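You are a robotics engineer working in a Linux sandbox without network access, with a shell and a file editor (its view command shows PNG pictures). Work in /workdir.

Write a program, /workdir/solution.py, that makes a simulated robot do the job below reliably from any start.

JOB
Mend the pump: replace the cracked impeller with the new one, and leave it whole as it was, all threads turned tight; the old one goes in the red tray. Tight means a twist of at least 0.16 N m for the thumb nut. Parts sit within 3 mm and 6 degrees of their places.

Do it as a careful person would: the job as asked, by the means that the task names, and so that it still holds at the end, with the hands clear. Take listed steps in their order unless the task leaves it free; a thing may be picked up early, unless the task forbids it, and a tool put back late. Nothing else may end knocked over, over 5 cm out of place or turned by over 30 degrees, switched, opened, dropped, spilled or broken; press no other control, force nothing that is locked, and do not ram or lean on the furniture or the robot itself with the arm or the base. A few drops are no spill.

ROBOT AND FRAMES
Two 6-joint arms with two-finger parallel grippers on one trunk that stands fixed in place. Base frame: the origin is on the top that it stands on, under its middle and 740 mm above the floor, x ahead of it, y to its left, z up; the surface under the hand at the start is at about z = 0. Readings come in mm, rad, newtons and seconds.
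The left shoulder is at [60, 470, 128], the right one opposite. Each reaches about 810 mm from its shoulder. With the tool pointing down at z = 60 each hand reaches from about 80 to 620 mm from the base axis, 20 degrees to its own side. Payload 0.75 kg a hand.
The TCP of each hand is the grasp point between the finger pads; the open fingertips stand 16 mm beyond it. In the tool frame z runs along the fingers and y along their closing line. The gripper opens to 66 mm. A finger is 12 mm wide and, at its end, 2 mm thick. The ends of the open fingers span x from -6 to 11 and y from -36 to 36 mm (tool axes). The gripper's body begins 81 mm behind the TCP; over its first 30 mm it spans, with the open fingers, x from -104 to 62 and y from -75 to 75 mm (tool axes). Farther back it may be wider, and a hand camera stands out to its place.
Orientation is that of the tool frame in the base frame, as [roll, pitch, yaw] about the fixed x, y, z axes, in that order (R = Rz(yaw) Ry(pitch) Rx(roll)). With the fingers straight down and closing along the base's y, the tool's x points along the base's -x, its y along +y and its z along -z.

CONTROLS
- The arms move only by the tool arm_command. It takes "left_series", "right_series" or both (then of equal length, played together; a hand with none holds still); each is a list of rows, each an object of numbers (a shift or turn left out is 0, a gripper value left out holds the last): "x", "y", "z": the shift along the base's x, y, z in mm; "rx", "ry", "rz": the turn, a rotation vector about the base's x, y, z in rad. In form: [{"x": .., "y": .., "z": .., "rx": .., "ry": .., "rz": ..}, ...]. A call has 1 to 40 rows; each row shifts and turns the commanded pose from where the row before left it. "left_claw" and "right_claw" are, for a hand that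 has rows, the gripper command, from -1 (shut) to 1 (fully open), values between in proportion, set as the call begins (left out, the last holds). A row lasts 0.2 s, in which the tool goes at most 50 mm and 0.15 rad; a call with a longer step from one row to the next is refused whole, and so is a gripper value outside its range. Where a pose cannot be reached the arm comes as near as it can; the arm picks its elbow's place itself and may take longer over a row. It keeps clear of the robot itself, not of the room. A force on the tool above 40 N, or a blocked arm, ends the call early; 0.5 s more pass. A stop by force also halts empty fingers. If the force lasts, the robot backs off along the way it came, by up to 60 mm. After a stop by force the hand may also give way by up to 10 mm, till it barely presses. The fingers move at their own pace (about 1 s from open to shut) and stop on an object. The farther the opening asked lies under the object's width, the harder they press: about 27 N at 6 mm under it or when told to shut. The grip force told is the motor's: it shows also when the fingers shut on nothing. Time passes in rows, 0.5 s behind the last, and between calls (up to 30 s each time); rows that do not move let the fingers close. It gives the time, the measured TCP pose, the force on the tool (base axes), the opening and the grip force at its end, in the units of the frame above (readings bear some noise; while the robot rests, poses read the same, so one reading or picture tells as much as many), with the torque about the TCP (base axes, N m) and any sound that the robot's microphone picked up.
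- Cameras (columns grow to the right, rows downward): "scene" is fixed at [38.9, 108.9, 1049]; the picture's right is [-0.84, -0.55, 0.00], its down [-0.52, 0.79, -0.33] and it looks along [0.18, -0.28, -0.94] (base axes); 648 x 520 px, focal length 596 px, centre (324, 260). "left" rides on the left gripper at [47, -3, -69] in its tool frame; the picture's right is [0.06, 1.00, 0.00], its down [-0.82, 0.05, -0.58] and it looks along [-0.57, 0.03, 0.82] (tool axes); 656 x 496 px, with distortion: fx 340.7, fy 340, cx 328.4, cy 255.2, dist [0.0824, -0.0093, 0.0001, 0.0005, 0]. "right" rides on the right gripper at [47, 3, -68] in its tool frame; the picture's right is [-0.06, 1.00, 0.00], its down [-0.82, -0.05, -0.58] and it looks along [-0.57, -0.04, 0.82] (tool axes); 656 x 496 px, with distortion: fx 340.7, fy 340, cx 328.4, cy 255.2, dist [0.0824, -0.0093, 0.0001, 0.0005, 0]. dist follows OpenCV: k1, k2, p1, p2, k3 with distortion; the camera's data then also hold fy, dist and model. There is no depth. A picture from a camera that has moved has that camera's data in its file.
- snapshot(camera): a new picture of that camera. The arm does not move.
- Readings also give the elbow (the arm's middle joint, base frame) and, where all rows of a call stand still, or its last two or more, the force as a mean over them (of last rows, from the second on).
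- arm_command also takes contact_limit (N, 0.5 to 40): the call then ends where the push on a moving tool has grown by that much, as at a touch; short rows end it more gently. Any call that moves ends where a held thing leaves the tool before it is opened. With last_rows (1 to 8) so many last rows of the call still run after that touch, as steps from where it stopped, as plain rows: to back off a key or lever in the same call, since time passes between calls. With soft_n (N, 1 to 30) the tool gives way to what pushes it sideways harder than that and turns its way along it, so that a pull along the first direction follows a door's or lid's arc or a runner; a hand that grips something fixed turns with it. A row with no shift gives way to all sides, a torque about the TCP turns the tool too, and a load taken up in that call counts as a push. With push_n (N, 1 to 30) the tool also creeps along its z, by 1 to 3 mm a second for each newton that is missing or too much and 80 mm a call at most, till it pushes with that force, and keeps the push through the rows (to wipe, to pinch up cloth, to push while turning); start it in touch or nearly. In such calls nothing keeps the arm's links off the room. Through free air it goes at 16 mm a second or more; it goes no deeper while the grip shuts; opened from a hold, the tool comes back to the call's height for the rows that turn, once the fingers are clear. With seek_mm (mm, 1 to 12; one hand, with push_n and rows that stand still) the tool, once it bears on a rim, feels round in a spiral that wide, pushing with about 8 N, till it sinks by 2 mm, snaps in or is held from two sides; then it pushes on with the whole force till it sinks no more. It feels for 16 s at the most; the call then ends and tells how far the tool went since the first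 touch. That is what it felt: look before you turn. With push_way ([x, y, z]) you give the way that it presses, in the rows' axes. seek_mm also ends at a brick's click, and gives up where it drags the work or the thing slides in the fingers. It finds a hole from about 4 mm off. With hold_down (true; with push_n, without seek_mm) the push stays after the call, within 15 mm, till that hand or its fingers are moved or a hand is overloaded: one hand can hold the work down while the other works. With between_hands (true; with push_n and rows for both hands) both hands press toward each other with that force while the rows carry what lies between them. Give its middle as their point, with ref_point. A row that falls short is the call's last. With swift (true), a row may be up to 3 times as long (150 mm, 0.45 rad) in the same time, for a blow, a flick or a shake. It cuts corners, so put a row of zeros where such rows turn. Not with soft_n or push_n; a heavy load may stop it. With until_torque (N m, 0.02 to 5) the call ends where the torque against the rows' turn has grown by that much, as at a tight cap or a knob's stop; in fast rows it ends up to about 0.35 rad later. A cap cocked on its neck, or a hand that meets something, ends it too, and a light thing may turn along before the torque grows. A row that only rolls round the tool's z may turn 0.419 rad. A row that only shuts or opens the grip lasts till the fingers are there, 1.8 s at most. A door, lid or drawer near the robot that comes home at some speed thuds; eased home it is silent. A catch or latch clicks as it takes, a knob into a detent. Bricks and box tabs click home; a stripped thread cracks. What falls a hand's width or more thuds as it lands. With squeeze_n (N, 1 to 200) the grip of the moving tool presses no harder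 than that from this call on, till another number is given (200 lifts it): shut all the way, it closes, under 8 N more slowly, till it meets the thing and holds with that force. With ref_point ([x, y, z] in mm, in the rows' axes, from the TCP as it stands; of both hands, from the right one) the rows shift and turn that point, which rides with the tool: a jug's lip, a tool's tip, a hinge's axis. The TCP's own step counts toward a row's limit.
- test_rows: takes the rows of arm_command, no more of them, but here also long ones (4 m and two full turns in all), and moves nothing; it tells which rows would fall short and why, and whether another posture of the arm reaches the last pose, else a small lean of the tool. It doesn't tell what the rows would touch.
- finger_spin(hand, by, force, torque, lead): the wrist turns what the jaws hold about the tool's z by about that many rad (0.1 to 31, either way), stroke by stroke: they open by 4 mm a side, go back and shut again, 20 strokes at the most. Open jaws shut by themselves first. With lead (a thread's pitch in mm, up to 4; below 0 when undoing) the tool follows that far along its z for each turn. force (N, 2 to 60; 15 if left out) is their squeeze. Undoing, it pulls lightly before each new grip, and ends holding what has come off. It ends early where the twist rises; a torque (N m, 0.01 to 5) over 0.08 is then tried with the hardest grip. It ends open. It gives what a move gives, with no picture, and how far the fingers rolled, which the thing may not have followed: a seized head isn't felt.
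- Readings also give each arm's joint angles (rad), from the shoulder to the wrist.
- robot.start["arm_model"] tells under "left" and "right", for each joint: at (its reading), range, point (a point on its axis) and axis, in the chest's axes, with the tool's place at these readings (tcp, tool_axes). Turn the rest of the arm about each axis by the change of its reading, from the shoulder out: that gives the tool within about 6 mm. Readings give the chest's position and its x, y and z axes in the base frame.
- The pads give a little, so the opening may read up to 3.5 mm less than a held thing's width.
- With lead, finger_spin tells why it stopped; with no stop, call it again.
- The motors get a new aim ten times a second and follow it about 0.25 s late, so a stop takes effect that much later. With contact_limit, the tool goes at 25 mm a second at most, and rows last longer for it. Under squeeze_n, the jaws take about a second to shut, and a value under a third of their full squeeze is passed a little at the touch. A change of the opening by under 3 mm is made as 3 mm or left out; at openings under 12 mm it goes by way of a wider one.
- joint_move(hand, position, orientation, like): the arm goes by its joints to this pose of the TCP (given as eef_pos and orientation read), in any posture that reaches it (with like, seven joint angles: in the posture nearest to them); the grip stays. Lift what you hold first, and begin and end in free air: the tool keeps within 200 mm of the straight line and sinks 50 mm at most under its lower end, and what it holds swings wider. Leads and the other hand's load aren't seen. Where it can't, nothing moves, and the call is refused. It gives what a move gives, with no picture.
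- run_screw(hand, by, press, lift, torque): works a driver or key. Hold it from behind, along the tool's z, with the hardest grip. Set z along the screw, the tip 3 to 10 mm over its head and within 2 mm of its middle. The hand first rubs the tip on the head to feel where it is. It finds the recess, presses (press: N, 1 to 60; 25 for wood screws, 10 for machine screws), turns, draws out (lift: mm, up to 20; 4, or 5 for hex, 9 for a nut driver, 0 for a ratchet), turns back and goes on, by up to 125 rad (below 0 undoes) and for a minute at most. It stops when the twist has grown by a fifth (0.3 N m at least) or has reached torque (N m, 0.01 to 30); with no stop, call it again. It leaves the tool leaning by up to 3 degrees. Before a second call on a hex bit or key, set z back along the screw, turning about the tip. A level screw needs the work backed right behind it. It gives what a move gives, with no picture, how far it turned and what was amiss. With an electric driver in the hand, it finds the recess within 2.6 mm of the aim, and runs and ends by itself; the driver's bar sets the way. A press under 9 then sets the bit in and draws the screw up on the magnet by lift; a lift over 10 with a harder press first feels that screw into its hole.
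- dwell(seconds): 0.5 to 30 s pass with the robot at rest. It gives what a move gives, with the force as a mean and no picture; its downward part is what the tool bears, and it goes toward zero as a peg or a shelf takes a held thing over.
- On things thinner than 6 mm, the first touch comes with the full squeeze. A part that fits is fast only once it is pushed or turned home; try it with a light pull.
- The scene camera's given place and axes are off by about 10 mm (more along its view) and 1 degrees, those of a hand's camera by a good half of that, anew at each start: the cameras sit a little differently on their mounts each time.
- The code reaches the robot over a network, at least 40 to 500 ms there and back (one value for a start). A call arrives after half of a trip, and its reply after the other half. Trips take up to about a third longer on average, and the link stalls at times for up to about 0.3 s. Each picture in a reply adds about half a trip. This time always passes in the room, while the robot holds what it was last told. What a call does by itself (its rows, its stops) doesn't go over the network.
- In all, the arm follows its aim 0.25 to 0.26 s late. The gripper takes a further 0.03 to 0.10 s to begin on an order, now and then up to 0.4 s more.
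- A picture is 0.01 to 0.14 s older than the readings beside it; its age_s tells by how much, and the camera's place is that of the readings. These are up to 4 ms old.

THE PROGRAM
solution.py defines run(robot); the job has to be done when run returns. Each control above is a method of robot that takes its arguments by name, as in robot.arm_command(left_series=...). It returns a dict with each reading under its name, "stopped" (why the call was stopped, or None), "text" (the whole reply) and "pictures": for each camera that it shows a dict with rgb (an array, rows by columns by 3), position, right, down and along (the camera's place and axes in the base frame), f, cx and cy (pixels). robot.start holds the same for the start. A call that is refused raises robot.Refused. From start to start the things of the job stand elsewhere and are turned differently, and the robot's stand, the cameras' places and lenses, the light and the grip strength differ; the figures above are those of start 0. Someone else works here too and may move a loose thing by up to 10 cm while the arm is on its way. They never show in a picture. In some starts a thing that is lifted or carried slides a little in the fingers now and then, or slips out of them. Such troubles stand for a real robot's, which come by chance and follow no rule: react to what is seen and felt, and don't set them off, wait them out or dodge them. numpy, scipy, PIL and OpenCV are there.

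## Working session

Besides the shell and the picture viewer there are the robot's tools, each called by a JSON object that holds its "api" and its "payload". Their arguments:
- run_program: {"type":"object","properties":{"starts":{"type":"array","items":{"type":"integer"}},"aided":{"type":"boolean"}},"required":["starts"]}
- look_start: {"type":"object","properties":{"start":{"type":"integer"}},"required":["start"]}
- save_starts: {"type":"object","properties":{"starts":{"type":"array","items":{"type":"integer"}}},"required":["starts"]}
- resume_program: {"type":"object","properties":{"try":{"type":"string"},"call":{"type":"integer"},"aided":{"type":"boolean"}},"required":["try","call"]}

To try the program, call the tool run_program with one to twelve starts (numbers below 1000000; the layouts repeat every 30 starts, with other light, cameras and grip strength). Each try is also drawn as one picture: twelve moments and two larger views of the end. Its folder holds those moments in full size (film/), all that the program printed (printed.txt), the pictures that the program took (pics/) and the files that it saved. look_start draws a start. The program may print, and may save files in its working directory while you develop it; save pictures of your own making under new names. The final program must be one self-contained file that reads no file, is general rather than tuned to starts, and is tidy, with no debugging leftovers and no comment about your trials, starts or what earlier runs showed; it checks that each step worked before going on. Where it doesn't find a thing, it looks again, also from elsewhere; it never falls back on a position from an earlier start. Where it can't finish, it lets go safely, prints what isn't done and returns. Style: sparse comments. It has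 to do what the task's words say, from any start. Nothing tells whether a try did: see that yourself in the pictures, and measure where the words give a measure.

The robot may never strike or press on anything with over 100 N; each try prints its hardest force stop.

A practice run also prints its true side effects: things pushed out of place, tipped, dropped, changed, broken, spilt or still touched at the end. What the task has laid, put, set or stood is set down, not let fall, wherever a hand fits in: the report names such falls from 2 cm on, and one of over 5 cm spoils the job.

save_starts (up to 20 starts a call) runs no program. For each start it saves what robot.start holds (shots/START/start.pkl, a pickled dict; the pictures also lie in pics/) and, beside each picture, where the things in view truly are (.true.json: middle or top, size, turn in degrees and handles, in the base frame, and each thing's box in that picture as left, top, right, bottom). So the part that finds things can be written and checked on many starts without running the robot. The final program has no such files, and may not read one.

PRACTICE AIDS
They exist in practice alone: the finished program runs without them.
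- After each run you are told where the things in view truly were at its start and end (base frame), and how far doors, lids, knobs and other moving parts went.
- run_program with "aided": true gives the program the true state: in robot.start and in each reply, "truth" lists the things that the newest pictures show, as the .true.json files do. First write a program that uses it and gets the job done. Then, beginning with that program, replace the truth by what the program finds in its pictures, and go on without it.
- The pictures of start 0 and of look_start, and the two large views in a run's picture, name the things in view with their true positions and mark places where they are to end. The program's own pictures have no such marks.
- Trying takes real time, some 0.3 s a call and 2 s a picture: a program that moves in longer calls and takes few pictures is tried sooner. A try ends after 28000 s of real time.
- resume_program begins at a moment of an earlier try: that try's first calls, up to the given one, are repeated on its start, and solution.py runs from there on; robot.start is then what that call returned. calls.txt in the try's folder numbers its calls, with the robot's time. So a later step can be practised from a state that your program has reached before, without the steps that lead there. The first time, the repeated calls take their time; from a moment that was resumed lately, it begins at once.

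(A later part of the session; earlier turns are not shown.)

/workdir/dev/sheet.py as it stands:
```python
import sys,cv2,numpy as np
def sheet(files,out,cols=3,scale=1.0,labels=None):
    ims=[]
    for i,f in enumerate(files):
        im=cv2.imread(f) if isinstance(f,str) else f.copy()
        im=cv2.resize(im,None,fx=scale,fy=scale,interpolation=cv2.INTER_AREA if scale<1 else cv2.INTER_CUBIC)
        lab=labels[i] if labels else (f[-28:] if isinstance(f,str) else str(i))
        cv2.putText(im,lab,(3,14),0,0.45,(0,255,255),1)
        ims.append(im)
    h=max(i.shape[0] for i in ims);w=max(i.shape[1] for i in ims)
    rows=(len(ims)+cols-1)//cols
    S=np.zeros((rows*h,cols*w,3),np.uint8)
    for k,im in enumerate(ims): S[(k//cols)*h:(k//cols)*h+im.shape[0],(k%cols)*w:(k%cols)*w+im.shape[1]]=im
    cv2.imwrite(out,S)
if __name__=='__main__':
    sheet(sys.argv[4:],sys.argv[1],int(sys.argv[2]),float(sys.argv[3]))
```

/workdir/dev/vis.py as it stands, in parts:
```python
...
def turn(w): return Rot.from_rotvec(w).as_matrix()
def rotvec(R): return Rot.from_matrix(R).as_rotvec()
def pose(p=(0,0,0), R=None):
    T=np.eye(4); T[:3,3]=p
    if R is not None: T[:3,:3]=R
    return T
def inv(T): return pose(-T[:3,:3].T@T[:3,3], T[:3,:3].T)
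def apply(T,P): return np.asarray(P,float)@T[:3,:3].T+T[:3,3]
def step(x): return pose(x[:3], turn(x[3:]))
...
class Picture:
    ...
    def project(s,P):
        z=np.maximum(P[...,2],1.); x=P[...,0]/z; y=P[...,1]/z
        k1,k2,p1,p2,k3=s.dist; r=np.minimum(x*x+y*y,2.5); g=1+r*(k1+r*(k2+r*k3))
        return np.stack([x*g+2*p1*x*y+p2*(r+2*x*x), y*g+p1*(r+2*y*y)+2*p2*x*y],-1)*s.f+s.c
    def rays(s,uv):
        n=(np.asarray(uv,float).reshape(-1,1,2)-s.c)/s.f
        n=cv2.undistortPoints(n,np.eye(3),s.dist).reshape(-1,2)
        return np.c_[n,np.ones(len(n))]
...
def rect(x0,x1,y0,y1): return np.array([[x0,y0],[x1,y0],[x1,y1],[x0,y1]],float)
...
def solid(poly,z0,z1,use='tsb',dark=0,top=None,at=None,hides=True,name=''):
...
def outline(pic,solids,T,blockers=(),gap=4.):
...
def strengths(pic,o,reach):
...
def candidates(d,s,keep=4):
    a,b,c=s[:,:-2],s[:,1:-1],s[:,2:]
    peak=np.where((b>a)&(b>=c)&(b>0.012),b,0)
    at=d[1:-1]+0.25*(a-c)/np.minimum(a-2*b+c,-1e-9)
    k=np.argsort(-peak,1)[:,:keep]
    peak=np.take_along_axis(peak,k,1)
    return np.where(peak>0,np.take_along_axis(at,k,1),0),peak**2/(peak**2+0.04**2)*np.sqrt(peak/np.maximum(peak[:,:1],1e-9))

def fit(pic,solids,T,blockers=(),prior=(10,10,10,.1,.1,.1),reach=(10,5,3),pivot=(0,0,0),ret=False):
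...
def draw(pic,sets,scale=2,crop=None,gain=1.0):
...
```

View /workdir/dev/a.png

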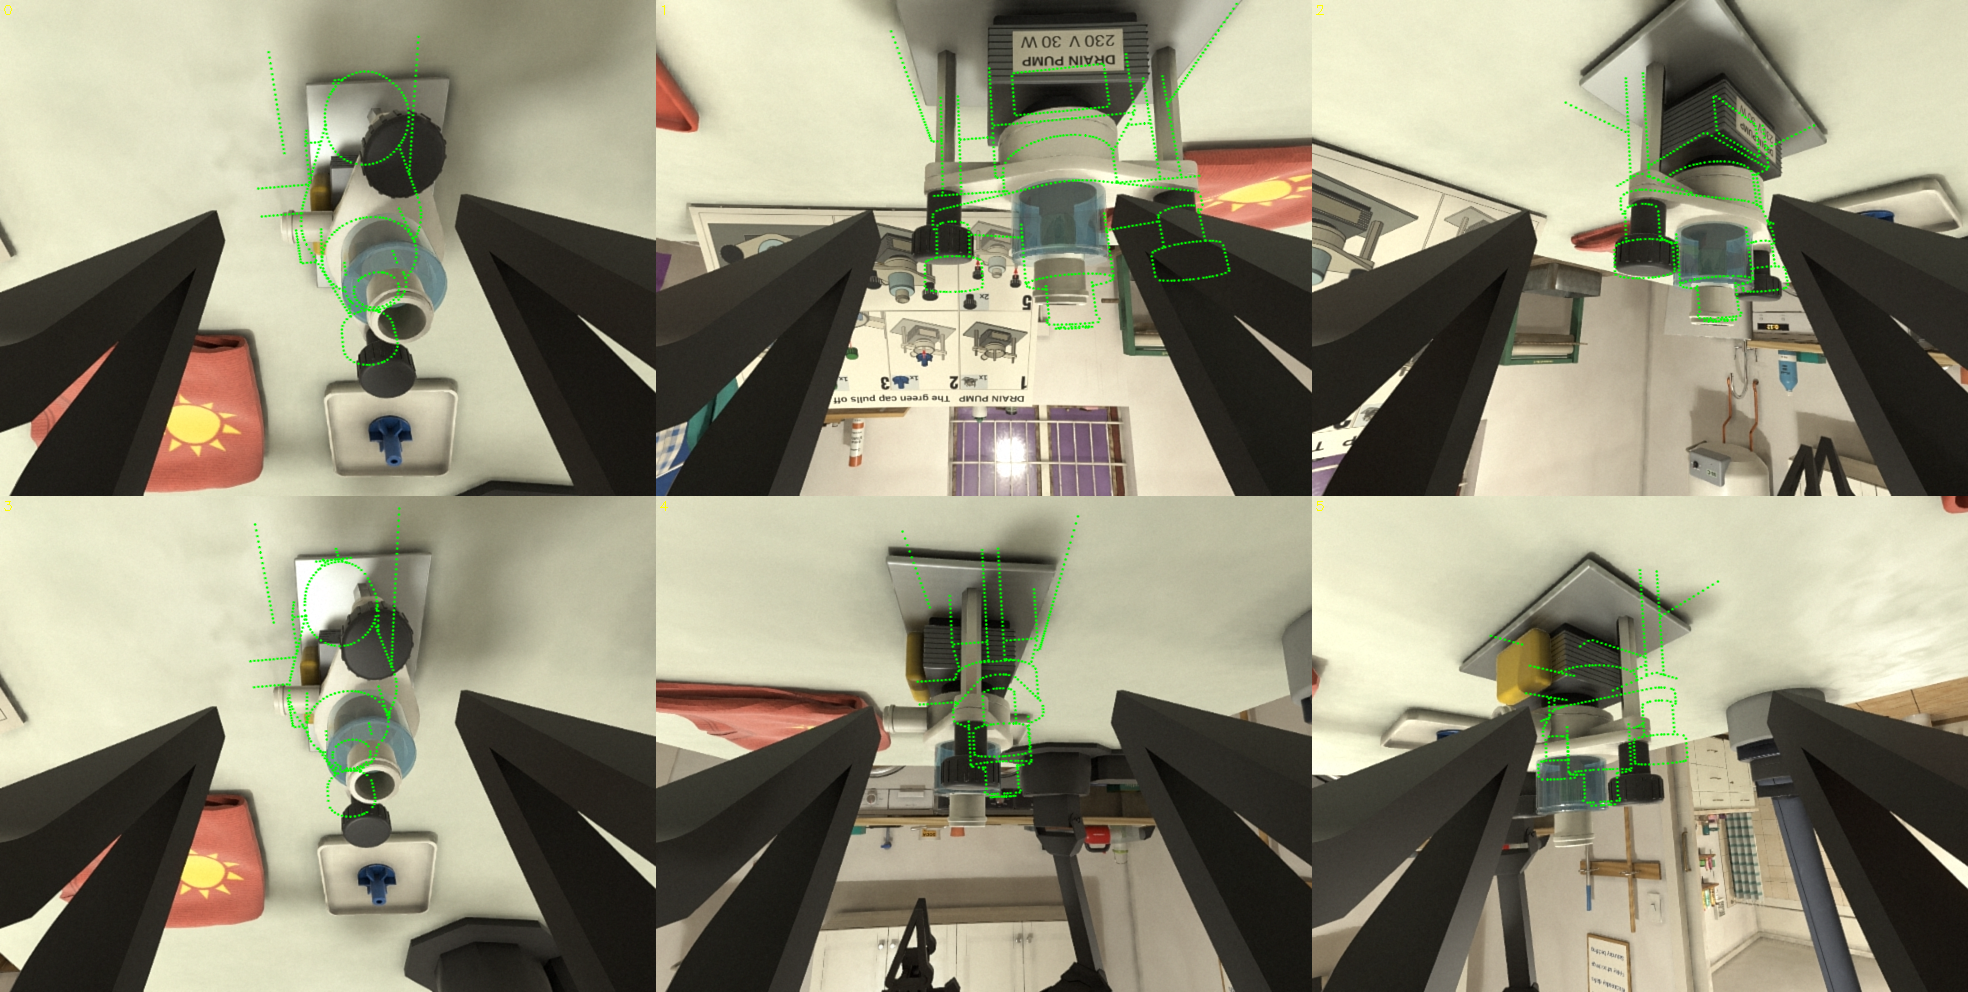

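```bash
cd /workdir; cat > dev/an3.py <<'E'
import sys;sys.path.insert(0,'dev')
from vis import *
from sheet import sheet
import pickle
np.set_printoptions(precision=2,suppress=True,linewidth=170)
ims=[]
for s in range(12):
    d=pickle.load(open(f'shots/{s}/start.pkl','rb'))
    for h in('left','right'):
        pic=Picture(d['pictures'][h]); Tt=pose(d[h+'_eef_pos'],Rot.from_euler('xyz',d[h+'_orientation']).as_matrix())
        X=inv(Tt)@pic.pose
        print(s,h,X[:3,3],np.degrees(rotvec(X[:3,:3])),pic.f,pic.c,pic.dist[:2]*100,pic.rgb.shape,d[h+'_opening'])
        if s<6: ims.append(cv2.convertScaleAbs(pic.rgb[:,:,::-1],alpha=1.0))
sheet(ims,'dev/a.png',4,0.7)
L=[e for e in pickle.load(open('runs/005_start21/log.pkl','rb')) if e[0]=='snap']
g=lambda e:np.uint8(255*(e[2]['rgb'][:,:,::-1]/255.)**0.5)
sheet([g(L[-5])[130:],g(L[-3])[130:]],'dev/b.png',1,2.2)
E
python3 dev/an3.py
```

```text
0 left [ 46.81  -3.11 -67.73] [-28.12 -26.57  83.65] [340.7 340. ] [327.9 254.7] [ 8.24 -0.93] (496, 656, 3) 66.0
0 right [ 46.87   4.03 -67.4 ] [-26.84 -28.67  90.25] [340.7 340. ] [327.9 254.7] [ 8.24 -0.93] (496, 656, 3) 66.0
1 left [ 47.07  -2.58 -68.  ] [-28.06 -26.41  83.61] [340.7 340. ] [327.9 254.7] [ 8.24 -0.93] (496, 656, 3) 66.0
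1 right [ 47.84   1.99 -67.48] [-26.79 -28.51  90.25] [340.7 340. ] [327.9 254.7] [ 8.24 -0.93] (496, 656, 3) 66.0
2 left [ 47.68  -2.51 -68.09] [-28.2  -26.55  83.6 ] [340.7 340. ] [327.9 254.7] [ 8.24 -0.93] (496, 656, 3) 65.9
2 right [ 46.63   2.16 -67.69] [-27.02 -28.58  90.18] [340.7 340. ] [327.9 254.7] [ 8.24 -0.93] (496, 656, 3) 65.9
3 left [ 46.67  -2.32 -67.69] [-28.11 -26.32  83.62] [340.7 340. ] [327.9 254.7] [ 8.24 -0.93] (496, 656, 3) 66.1
3 right [ 48.01   2.46 -67.3 ] [-26.9  -28.5   90.16] [340.7 340. ] [327.9 254.7] [ 8.24 -0.93] (496, 656, 3) 66.1
4 left [ 46.47  -2.49 -67.8 ] [-27.98 -26.37  83.58] [340.7 340. ] [327.9 254.7] [ 8.24 -0.93] (496, 656, 3) 65.9
4 right [ 47.87   3.16 -68.  ] [-26.79 -28.45  90.23] [340.7 340. ] [327.9 254.7] [ 8.24 -0.93] (496, 656, 3) 65.9
5 left [ 46.83  -3.29 -68.  ] [-28.2  -26.43  83.58] [340.7 340. ] [327.9 254.7] [ 8.24 -0.93] (496, 656, 3) 66.1
5 right [ 47.54   3.66 -67.71] [-26.92 -28.5   90.14] [340.7 340. ] [327.9 254.7] [ 8.24 -0.93] (496, 656, 3) 66.1
6 left [ 46.67  -2.29 -68.2 ] [-28.21 -26.44  83.58] [340.7 340. ] [327.9 254.7] [ 8.24 -0.93] (496, 656, 3) 66.0
6 right [ 47.81   2.54 -67.9 ] [-27.01 -28.5   90.14] [340.7 340. ] [327.9 254.7] [ 8.24 -0.93] (496, 656, 3) 66.0
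7 left [ 46.93  -3.06 -67.6 ] [-28.13 -26.46  83.54] [340.7 340. ] [327.9 254.7] [ 8.24 -0.93] (496, 656, 3) 65.9
7 right [ 46.4   2.5 -67.5] [-26.97 -28.55  90.06] [340.7 340. ] [327.9 254.7] [ 8.24 -0.93] (496, 656, 3) 65.9
8 left [ 47.57  -2.99 -67.71] [-28.06 -26.46  83.7 ] [340.7 340. ] [327.9 254.7] [ 8.24 -0.93] (496, 656, 3) 65.9
8 right [ 45.97   1.89 -67.44] [-26.93 -28.56  90.2 ] [340.7 340. ] [327.9 254.7] [ 8.24 -0.93] (496, 656, 3) 65.9
9 left [ 47.37  -2.15 -67.97] [-28.02 -26.44  83.65] [340.7 340. ] [327.9 254.7] [ 8.24 -0.93] (496, 656, 3) 66.0
9 right [ 47.67   2.05 -67.57] [-26.82 -28.53  90.22] [340.7 340. ] [327.9 254.7] [ 8.24 -0.93] (496, 656, 3) 66.0
10 left [ 46.48  -2.46 -68.04] [-28.08 -26.32  83.69] [340.7 340. ] [327.9 254.7] [ 8.24 -0.93] (496, 656, 3) 65.9
10 right [ 48.17   3.37 -67.17] [-26.87 -28.41  90.25] [340.7 340. ] [327.9 254.7] [ 8.24 -0.93] (496, 656, 3) 65.9
11 left [ 46.81  -2.56 -68.24] [-28.08 -26.43  83.65] [340.7 340. ] [327.9 254.7] [ 8.24 -0.93] (496, 656, 3) 66.0
11 right [ 47.72   2.27 -67.71] [-26.97 -28.51  90.29] [340.7 340. ] [327.9 254.7] [ 8.24 -0.93] (496, 656, 3) 66.0
```

View /workdir/dev/a.png

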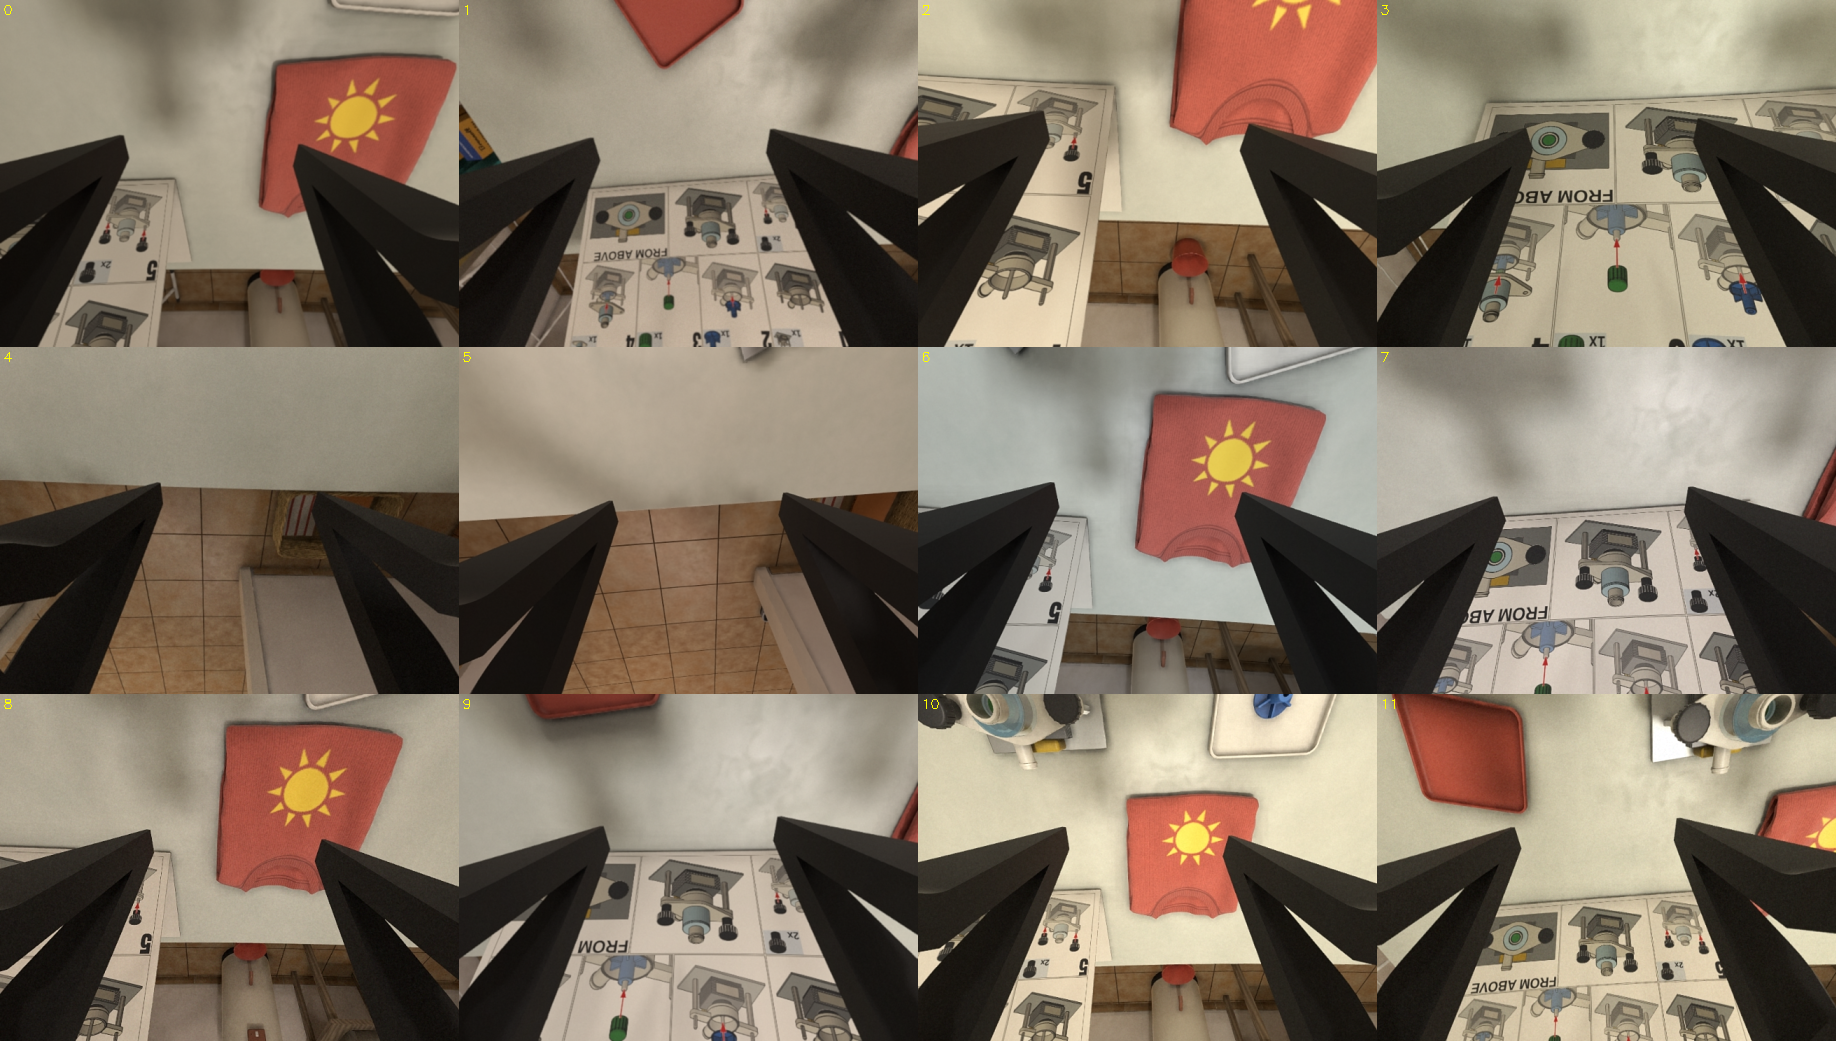

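View /workdir/dev/b.png

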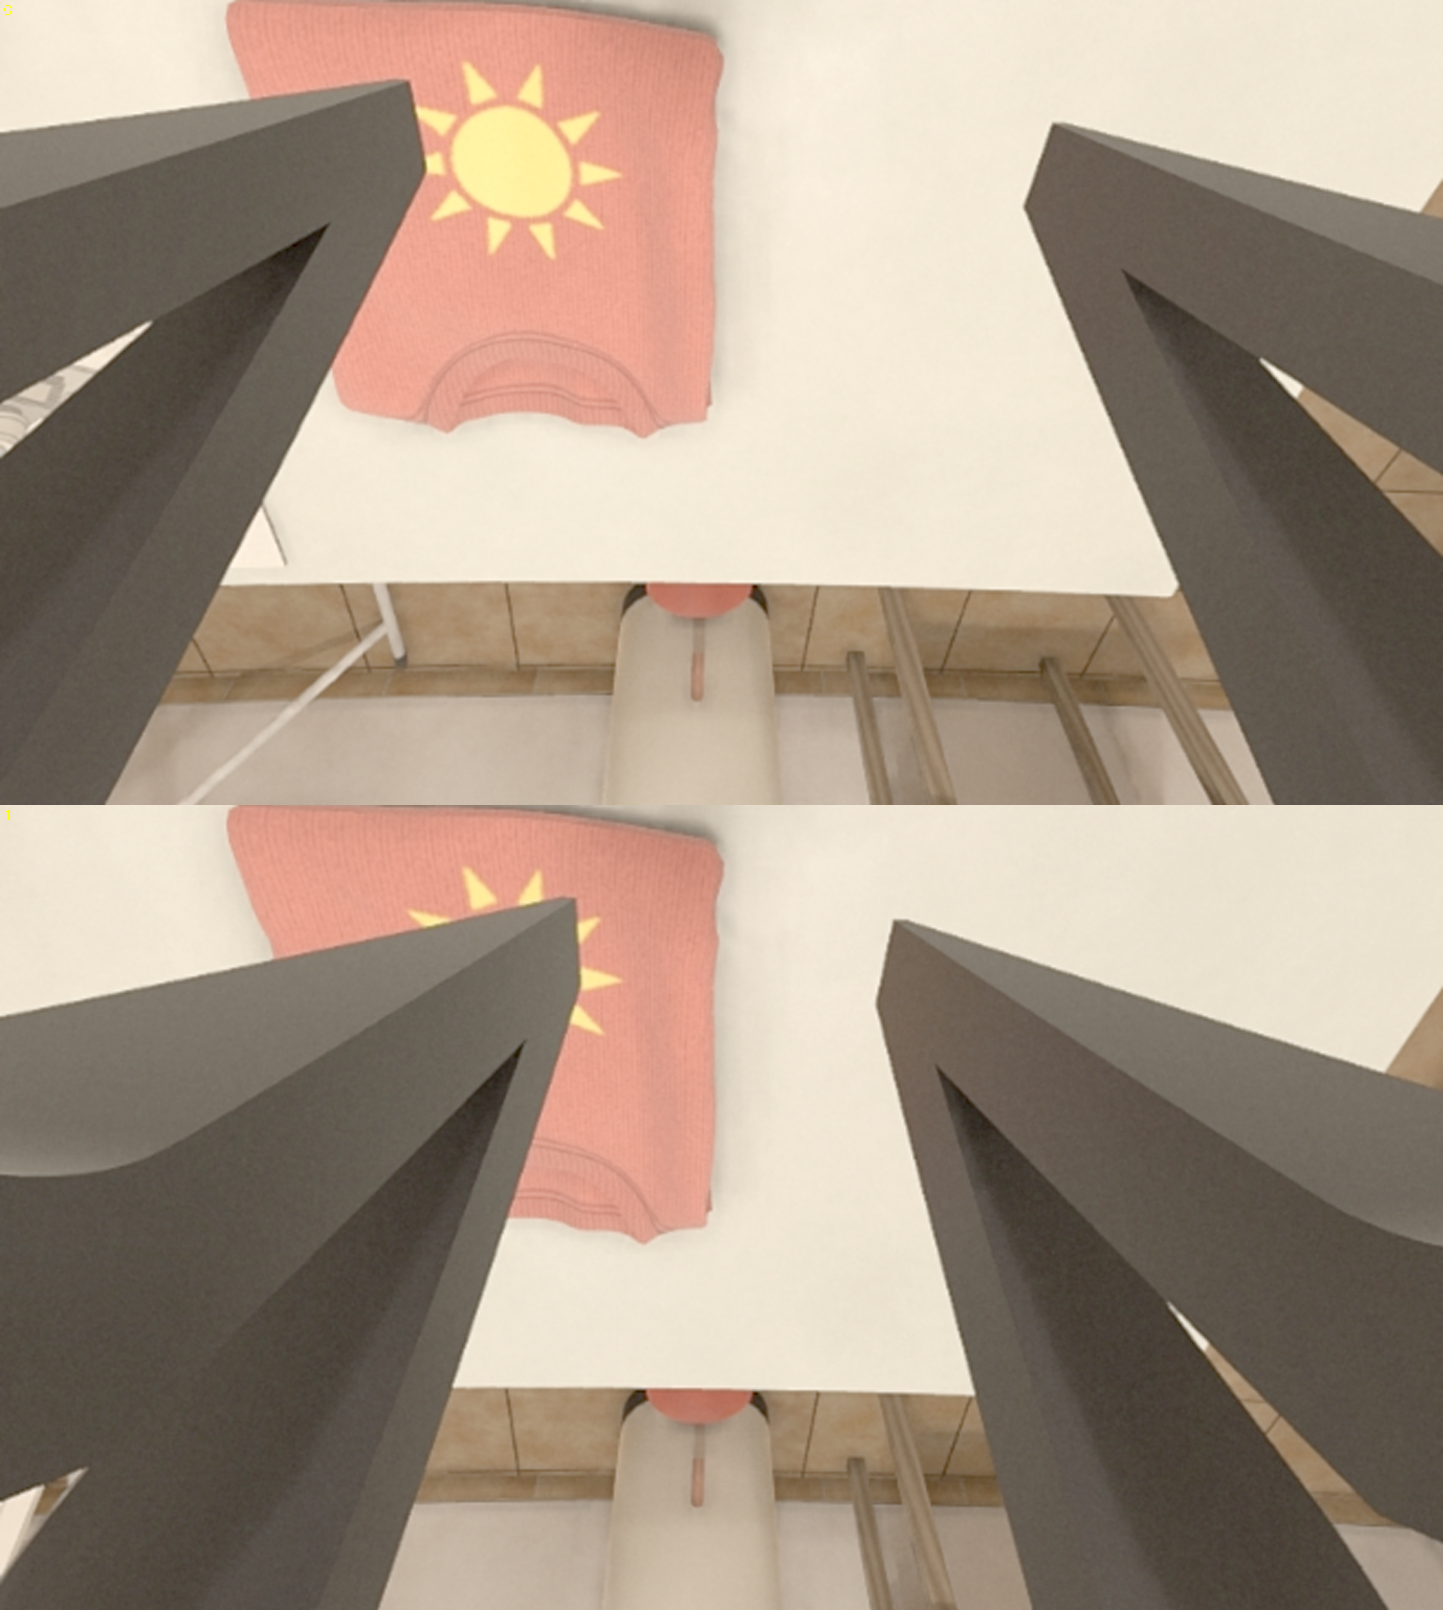

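```bash
cd /workdir; cat >> dev/vis.py <<'E'

def edge_maps(pic,cell):
    key=('maps',cell)
    if key not in pic.__dict__:
        gx=cv2.Sobel(pic.tone,cv2.CV_32F,1,0,scale=.125); gy=cv2.Sobel(pic.tone,cv2.CV_32F,0,1,scale=.125)
        k=(gx*gx+gy*gy).argmax(2)[...,None]
        gx=np.take_along_axis(gx,k,2)[...,0]; gy=np.take_along_axis(gy,k,2)[...,0]
        m=np.hypot(gx,gy)+1e-6; s=m*m/(m*m+.025**2); size=(pic.w//cell,pic.h//cell); maps=[]
        for a in np.arange(16)*np.pi/8:
            c=np.maximum((gx*np.cos(a)+gy*np.sin(a))/m,0).astype(np.float32); c*=c; c*=c; c*=c
            e=cv2.dilate(s*c,np.ones((cell+1,cell+1),np.uint8))
            maps.append(cv2.GaussianBlur(cv2.resize(e[:size[1]*cell,:size[0]*cell],size,interpolation=cv2.INTER_AREA),(0,0),.7))
        maps=np.array(maps); both=np.maximum(maps[:8],maps[8:])
        maps=np.r_[maps,both]
        pic.__dict__[key]=np.array([m-.6*cv2.blur(m,(9,9)) for m in maps])
    return pic.__dict__[key]

def seek(pic,solids,starts,radius,blockers=(),cell=2,best=3,pivot=(0,0,0),swing=True):
    maps=edge_maps(pic,cell); R=int(radius/cell); maps=np.pad(maps,((0,0),(R+1,R+1),(R+1,R+1))); found=[]
    for T in starts:
        o=outline(pic,solids,T,blockers,gap=5.)
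        if len(o['P'])<12: continue
        b=np.round(np.arctan2(o['n'][:,1],o['n'][:,0])*8/np.pi).astype(int)
        b=np.where(o['dark']>0,b%16,np.where(o['dark']<0,(b+8)%16,16+b%8))
        score=np.zeros((2*R+1,2*R+1),np.float32)
        for k,(u,v) in zip(b,((o['uv']+.5)/cell).astype(int)+1): score+=maps[k,v:v+2*R+1,u:u+2*R+1]
        score/=len(b)+20
        mid=o['uv'].mean(0); depth=np.median(apply(T,o['P'])[:,2])
        for _ in range(2):
            v,u=np.unravel_index(score.argmax(),score.shape)
            a,c=pic.rays([mid,mid+(np.array([u,v])-R)*cell])
            if swing: M=pose(R=turn(np.cross(a,c)/np.linalg.norm(a)/np.linalg.norm(c)))
            else: M=pose((c-a)*depth)
            found.append((score[v,u],M@T)); score[max(v-3,0):v+4,max(u-3,0):u+4]=-1
    found.sort(key=lambda f:-f[0])
    return found[:best]
E
cat > dev/fing.py <<'E'
import sys;sys.path.insert(0,'dev')
from vis import *
from sheet import sheet
import pickle,time
np.set_printoptions(precision=2,suppress=True,linewidth=170)
FP=dict(x0=-6,x1=6,X0=-12,X1=22,t=2,T=20,g=0.,G=0.)
def fingers(p,op):
    S=[]
    for s in(-1,1):
        def r(x0,x1,a,b):
            a,b=sorted([s*(op/2+a),s*(op/2+b)]); return rect(x0,x1,a,b)
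        S.append(solid(r(p['X0'],p['X1'],p['G'],p['T']),-30,16,'ts',dark=1,top=r(p['x0'],p['x1'],p['g'],p['t'])))
    return S
if __name__=='__main__':
    d=pickle.load(open(f'shots/21/start.pkl','rb'))
    L=[e for e in pickle.load(open('runs/005_start21/log.pkl','rb')) if e[0]=='snap'][-5:-1]
    from scipy.optimize import least_squares
    pic=Picture(L[0][2]); X=inv(pic.pose)@pose(L[0][3],Rot.from_euler('xyz',L[0][4]).as_matrix())
    s=lambda x,y,k=0:np.array([x/2.2,(y-805*k)/2.2+130])
    for name,a,b in [('tipnear',s(409,81),s(1054,124)),('tipfar',s(426,170),s(1025,206))]:
        r=pic.rays([a,b]); R=inv(X)[:3,:3]; e=inv(X)[:3,3]; r=r@R.T
        t=66/(r[1,1]/r[1,2]-r[0,1]/r[0,2]); print(name,e+r[0]/r[0,2]*t,e+r[1]/r[1,2]*t)
    for name,a,y in [('innear',s(0,208),-33),('infar',s(105,803),-33),('innear',s(1442,281),33),('infar',s(1277,803),33)]:
        r=(pic.rays([a])@R.T)[0]; print(name,e+r*(y-2.5-e[1])/r[1])
E
python3 dev/fing.py
```

```text
tipnear [ 16.63 -32.84   5.91] [15.94 33.16  5.91]
tipfar [  6.71 -32.88   5.89] [ 6.17 33.12  5.89]
innear [ 25.91 -35.5  -36.  ]
infar [ -6.9  -35.5  -47.55]
innear [ 27.58  30.5  -38.62]
infar [ -1.21  30.5  -48.4 ]
```

```bash
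cd /workdir; cat > dev/ba.py <<'E'
from vis import *
def bundle(views,build,par,free,prior,sig=None,iters=3,reach=(4,3),pprior=3.,verbose=True):
    """views: dict(pic,T,T0,blockers,arg,group); poses shared within group"""
    par=dict(par); p0=dict(par)
    for it in range(iters):
        groups=sorted({v['group'] for v in views}); n=len(free); N=n+6*len(groups)
        H=np.zeros((N,N)); g=np.zeros(N); tot=0; cnt=0; seen=set(); stats={}
        for v in views:
            S=build(par,v.get('arg')); pic=v['pic']; T=v['T']
            o=outline(pic,S,T,v.get('blockers',()),gap=3.)
            rch=reach[min(it,len(reach)-1)]
            off,wt=candidates(*strengths(pic,o,rch)); s=max(rch*.3,.8)
            p=wt*np.exp(-.5*(off/s)**2); t=p.sum(1); w=t/(t+.15); r=(p*off).sum(1)/(t+1e-9); o['w']=w; v['o']=o
            def f(S,T):
                base=np.cumsum([0]+[len(s['V']) for s in S]); V=np.concatenate([s['V'] for s in S])
                A,B=V[base[o['part']]+o['i']],V[base[o['part']]+o['j']]
                return ((pic.project(apply(T,A+(B-A)*o['t'][:,None]))-o['uv'])*o['n']).sum(1)
            J=np.zeros((len(r),N)); k=n+6*groups.index(v['group'])
            for a,key in enumerate(free): J[:,a]=f(build(dict(par,**{key:par[key]+.01}),v.get('arg')),T)/.01
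            for a in range(6):
                h=.01 if a<3 else 1e-4; J[:,k+a]=f(S,T@step(h*np.eye(6)[a]))/h
            H+=J.T@(J*w[:,None])/3; g+=J.T@(w*r)/3; tot+=(w*r*r).sum(); cnt+=w.sum()
            for i,s_ in enumerate(S):
                m=o['part']==i; st=stats.setdefault(s_['name'],np.zeros(4)); st+=[m.sum(),w[m].sum(),(w*r)[m].sum(),(w*r*r)[m].sum()]
            if v['group'] not in seen and 'T0' in v:
                seen.add(v['group']); D=inv(v['T0'])@T; e=np.r_[D[:3,3],rotvec(D[:3,:3])]; W=1/np.array(prior)**2
                H[k:k+6,k:k+6]+=np.diag(W); g[k:k+6]-=W*e
        for a,key in enumerate(free): H[a,a]+=1/pprior**2; g[a]-=(par[key]-p0[key])/pprior**2
        x=np.linalg.solve(H+1e-6*np.eye(N),g)
        for a,key in enumerate(free): par[key]+=x[a]
        for v in views: k=n+6*groups.index(v['group']); v['T']=v['T']@step(x[k:k+6])
    if verbose:
        C=np.sqrt(np.diag(np.linalg.inv(H+1e-6*np.eye(N))))
        print('rms',np.sqrt(tot/cnt),' '.join(f'{k}={par[k]:.2f}({C[a]:.2f})' for a,k in enumerate(free)))
        print(' '.join(f'{k}:{int(s[0])},{s[1]/max(s[0],1):.2f},{s[2]/max(s[1],1):.2f},{np.sqrt(s[3]/max(s[1],1)):.2f}' for k,s in stats.items()))
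    return par
E
cat > dev/fing2.py <<'E'
import sys;sys.path.insert(0,'dev')
from fing import *
from ba import bundle
def tool(d,h): return pose(d[h+'_eef_pos'],Rot.from_euler('xyz',d[h+'_orientation']).as_matrix())
FP=dict(x0=6.4,x1=16.3,X0=-1,X1=25.5,t=2,T=14,g=0.,G=0.5,zt=5.9)
def fingers(p,op):
    S=[]
    for s in(-1,1):
        def r(x0,x1,a,b):
            a,b=sorted([s*(op/2+a),s*(op/2+b)]); return rect(x0,x1,a,b)
        S.append(solid(r(p['X0'],p['X1'],p['G'],p['T']),-35,p['zt'],'ts',dark=1,top=r(p['x0'],p['x1'],p['g'],p['t'])))
    return S
L=[e for e in pickle.load(open('runs/005_start21/log.pkl','rb')) if e[0]=='snap'][-5:-1]
views=[]
for e in L:
    pic=Picture(e[2]); X=inv(pic.pose)@pose(e[3],Rot.from_euler('xyz',e[4]).as_matrix())
    if views: X=views[0]['T']
    views.append(dict(pic=pic,T=X,T0=X,arg=e[6],group=0))
p=bundle(views,fingers,FP,list(FP),(.5,.5,.5,.01,.01,.01),iters=12,reach=(20,20,14,10,8,6,4,3),pprior=10)
print(views[0]['T'])
sheet([draw(v['pic'],[v['o']],1.3) for v in views],'dev/a.png',2)
E
python3 dev/fing2.py
```

```text
rms 0.16648262880269502 x0=6.33(0.52) x1=16.26(0.51) X0=-8.38(0.68) X1=24.79(0.66) t=1.62(0.33) T=20.05(0.56) g=0.01(0.07) G=4.16(0.10) zt=6.32(0.56)
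:1330,0.87,-0.00,0.17
[[ 0.07  1.    0.    0.33]
 [-0.82  0.06 -0.57 -0.84]
 [-0.57  0.04  0.82 82.39]
 [ 0.    0.    0.    1.  ]]
```

View /workdir/dev/a.png

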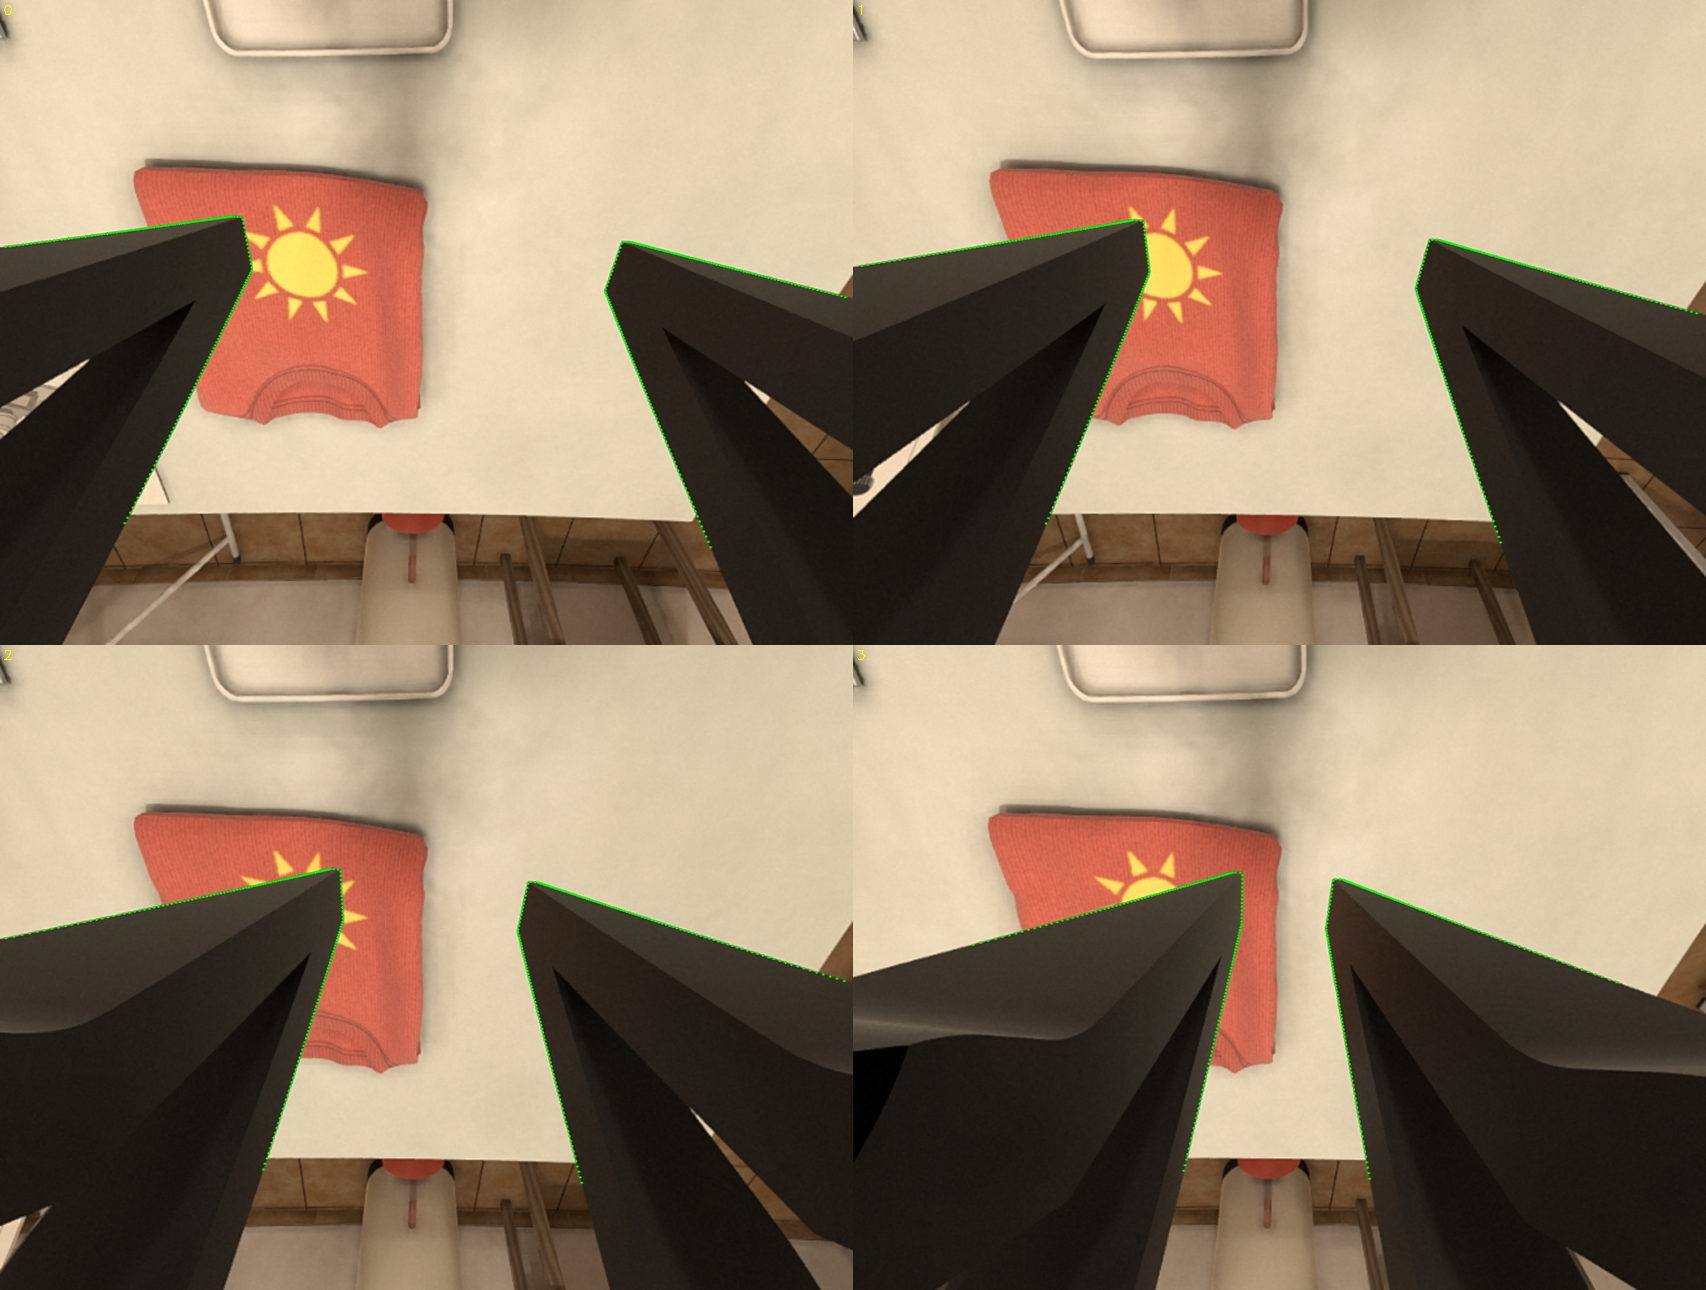

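```bash
cd /workdir; cat > dev/fing3.py <<'E'
import sys;sys.path.insert(0,'dev')
from vis import *
from sheet import sheet
import pickle,time
np.set_printoptions(precision=2,suppress=True,linewidth=170)
def tool(d,h): return pose(d[h+'_eef_pos'],Rot.from_euler('xyz',d[h+'_orientation']).as_matrix())
FP=dict(x0=6.33,x1=16.26,X0=-8.38,X1=24.79,t=1.62,T=20.05,g=0.0,G=4.16,zt=6.32)
def fingers(p,op):
    S=[]
    for s in(-1,1):
        def r(x0,x1,a,b):
            a,b=sorted([s*(op/2+a),s*(op/2+b)]); return rect(x0,x1,a,b)
        S.append(solid(r(p['X0'],p['X1'],p['G'],p['T']),-35,p['zt'],'ts',dark=1,top=r(p['x0'],p['x1'],p['g'],p['t'])))
    return S
S=fingers(FP,66); out={'left':[],'right':[]}
t0=time.time()
for s in range(40):
    d=pickle.load(open(f'shots/{s}/start.pkl','rb'))
    for h in('left','right'):
        pic=Picture(d['pictures'][h]); X=inv(pic.pose)@tool(d,h)
        c=seek(pic,S,[pose([0,0,z])@X for z in(-5,0,5,10,15)],50,swing=False,best=2)
        r=[fit(pic,S,T,prior=(8,8,8,.03,.03,.03),reach=(16,8,4,3)) for _,T in c]
        T,sc,o=max(r,key=lambda r:r[1])
        D=inv(X)@T
        out[h].append(np.r_[D[:3,3],np.degrees(rotvec(D[:3,:3])),sc,np.sqrt(np.mean(o['w']*o['r']**2))])
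print(time.time()-t0)
for h in out:
    a=np.array(out[h]); print(h); print(a[:14]); print('mean',a.mean(0),'\nsd',a.std(0),'min',a[:,6].min())
print(np.sqrt(np.diag(np.linalg.inv(o['H'])))*[1,1,1,57,57,57])
E
python3 dev/fing3.py
```

```text
6.487521171569824
left
[[-10.49  -7.14   8.86   0.42   0.5   -0.12   1.     0.12]
 [  2.03  -0.79   1.07   0.11   0.86   0.22   1.     0.16]
 [-13.33   4.32  17.1    0.08  -0.23   0.17   0.89   0.24]
 [ -7.26   0.67   3.09  -0.35   0.    -0.34   1.     0.1 ]
 [-10.86   2.68  10.39  -0.25   0.57  -0.08   1.     0.11]
 [-11.85  -0.19  14.84   0.9   -0.26   0.19   1.     0.09]
 [-13.02   0.12  14.61   0.06  -0.16   0.14   1.     0.11]
 [-18.34   2.43   6.67   1.81   0.65   3.46   0.93   0.21]
 [ -3.42  -1.9    3.94   0.55   0.75  -0.16   0.99   0.13]
 [ -6.24   3.87  12.43   0.19  -0.3   -0.21   0.99   0.18]
 [-11.96   5.72  15.1   -0.53   0.94   0.45   1.     0.19]
 [-10.37  -2.01  11.25   0.17   0.1    0.63   1.     0.09]
 [-13.73  -3.92   6.35  -0.32   1.03  -2.71   0.88   0.25]
 [ -5.62  -4.42   9.44   0.7    0.39   0.51   1.     0.13]]
mean [-8.09  0.16  8.5   0.24  0.34  0.22  0.98  0.16] 
sd [4.49 3.33 5.75 0.46 0.37 0.83 0.05 0.05] min 0.7434782608695653
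right
[[ -7.15  -1.6    9.05   0.07  -0.43   0.55   0.96   0.18]
 [ -4.55   1.1   14.9   -0.37   0.99  -0.05   0.96   0.17]
 [-14.52   2.3    8.68  -0.64   0.21   0.13   0.95   0.15]
 [ -6.26  -5.06   1.14  -0.12  -0.22   0.11   0.99   0.13]
 [ -5.02   0.92  11.68  -0.65   0.41  -0.06   1.     0.1 ]
 [ -8.21  -3.59  17.72  -0.33   0.32  -0.17   1.     0.11]
 [ -8.9   -4.48  14.26   0.3    0.72   0.1    1.     0.16]
 [ -9.36   1.46  15.14  -0.74   0.66  -0.53   0.99   0.15]
 [-10.96   4.45  10.74  -0.68   0.04  -0.42   0.99   0.15]
 [-10.19  -3.48  11.08  -0.7   -0.25   0.1    1.     0.17]
 [ -3.04   1.06  15.32  -0.74   0.21  -0.16   0.95   0.22]
 [ -5.19  -0.86  12.    -0.05   0.68  -0.39   0.97   0.16]
 [ -9.75   0.92   6.71  -0.71   0.25  -0.25   0.98   0.17]
 [-12.08   1.2    9.5   -0.52   0.48  -0.15   0.97   0.19]]
mean [-8.11 -0.32 10.74 -0.32  0.32 -0.43  0.97  0.16] 
sd [4.71 3.43 3.92 0.43 0.39 0.92 0.04 0.04] min 0.8546255506607929
[0.07 0.05 0.14 0.21 0.15 0.13]
```

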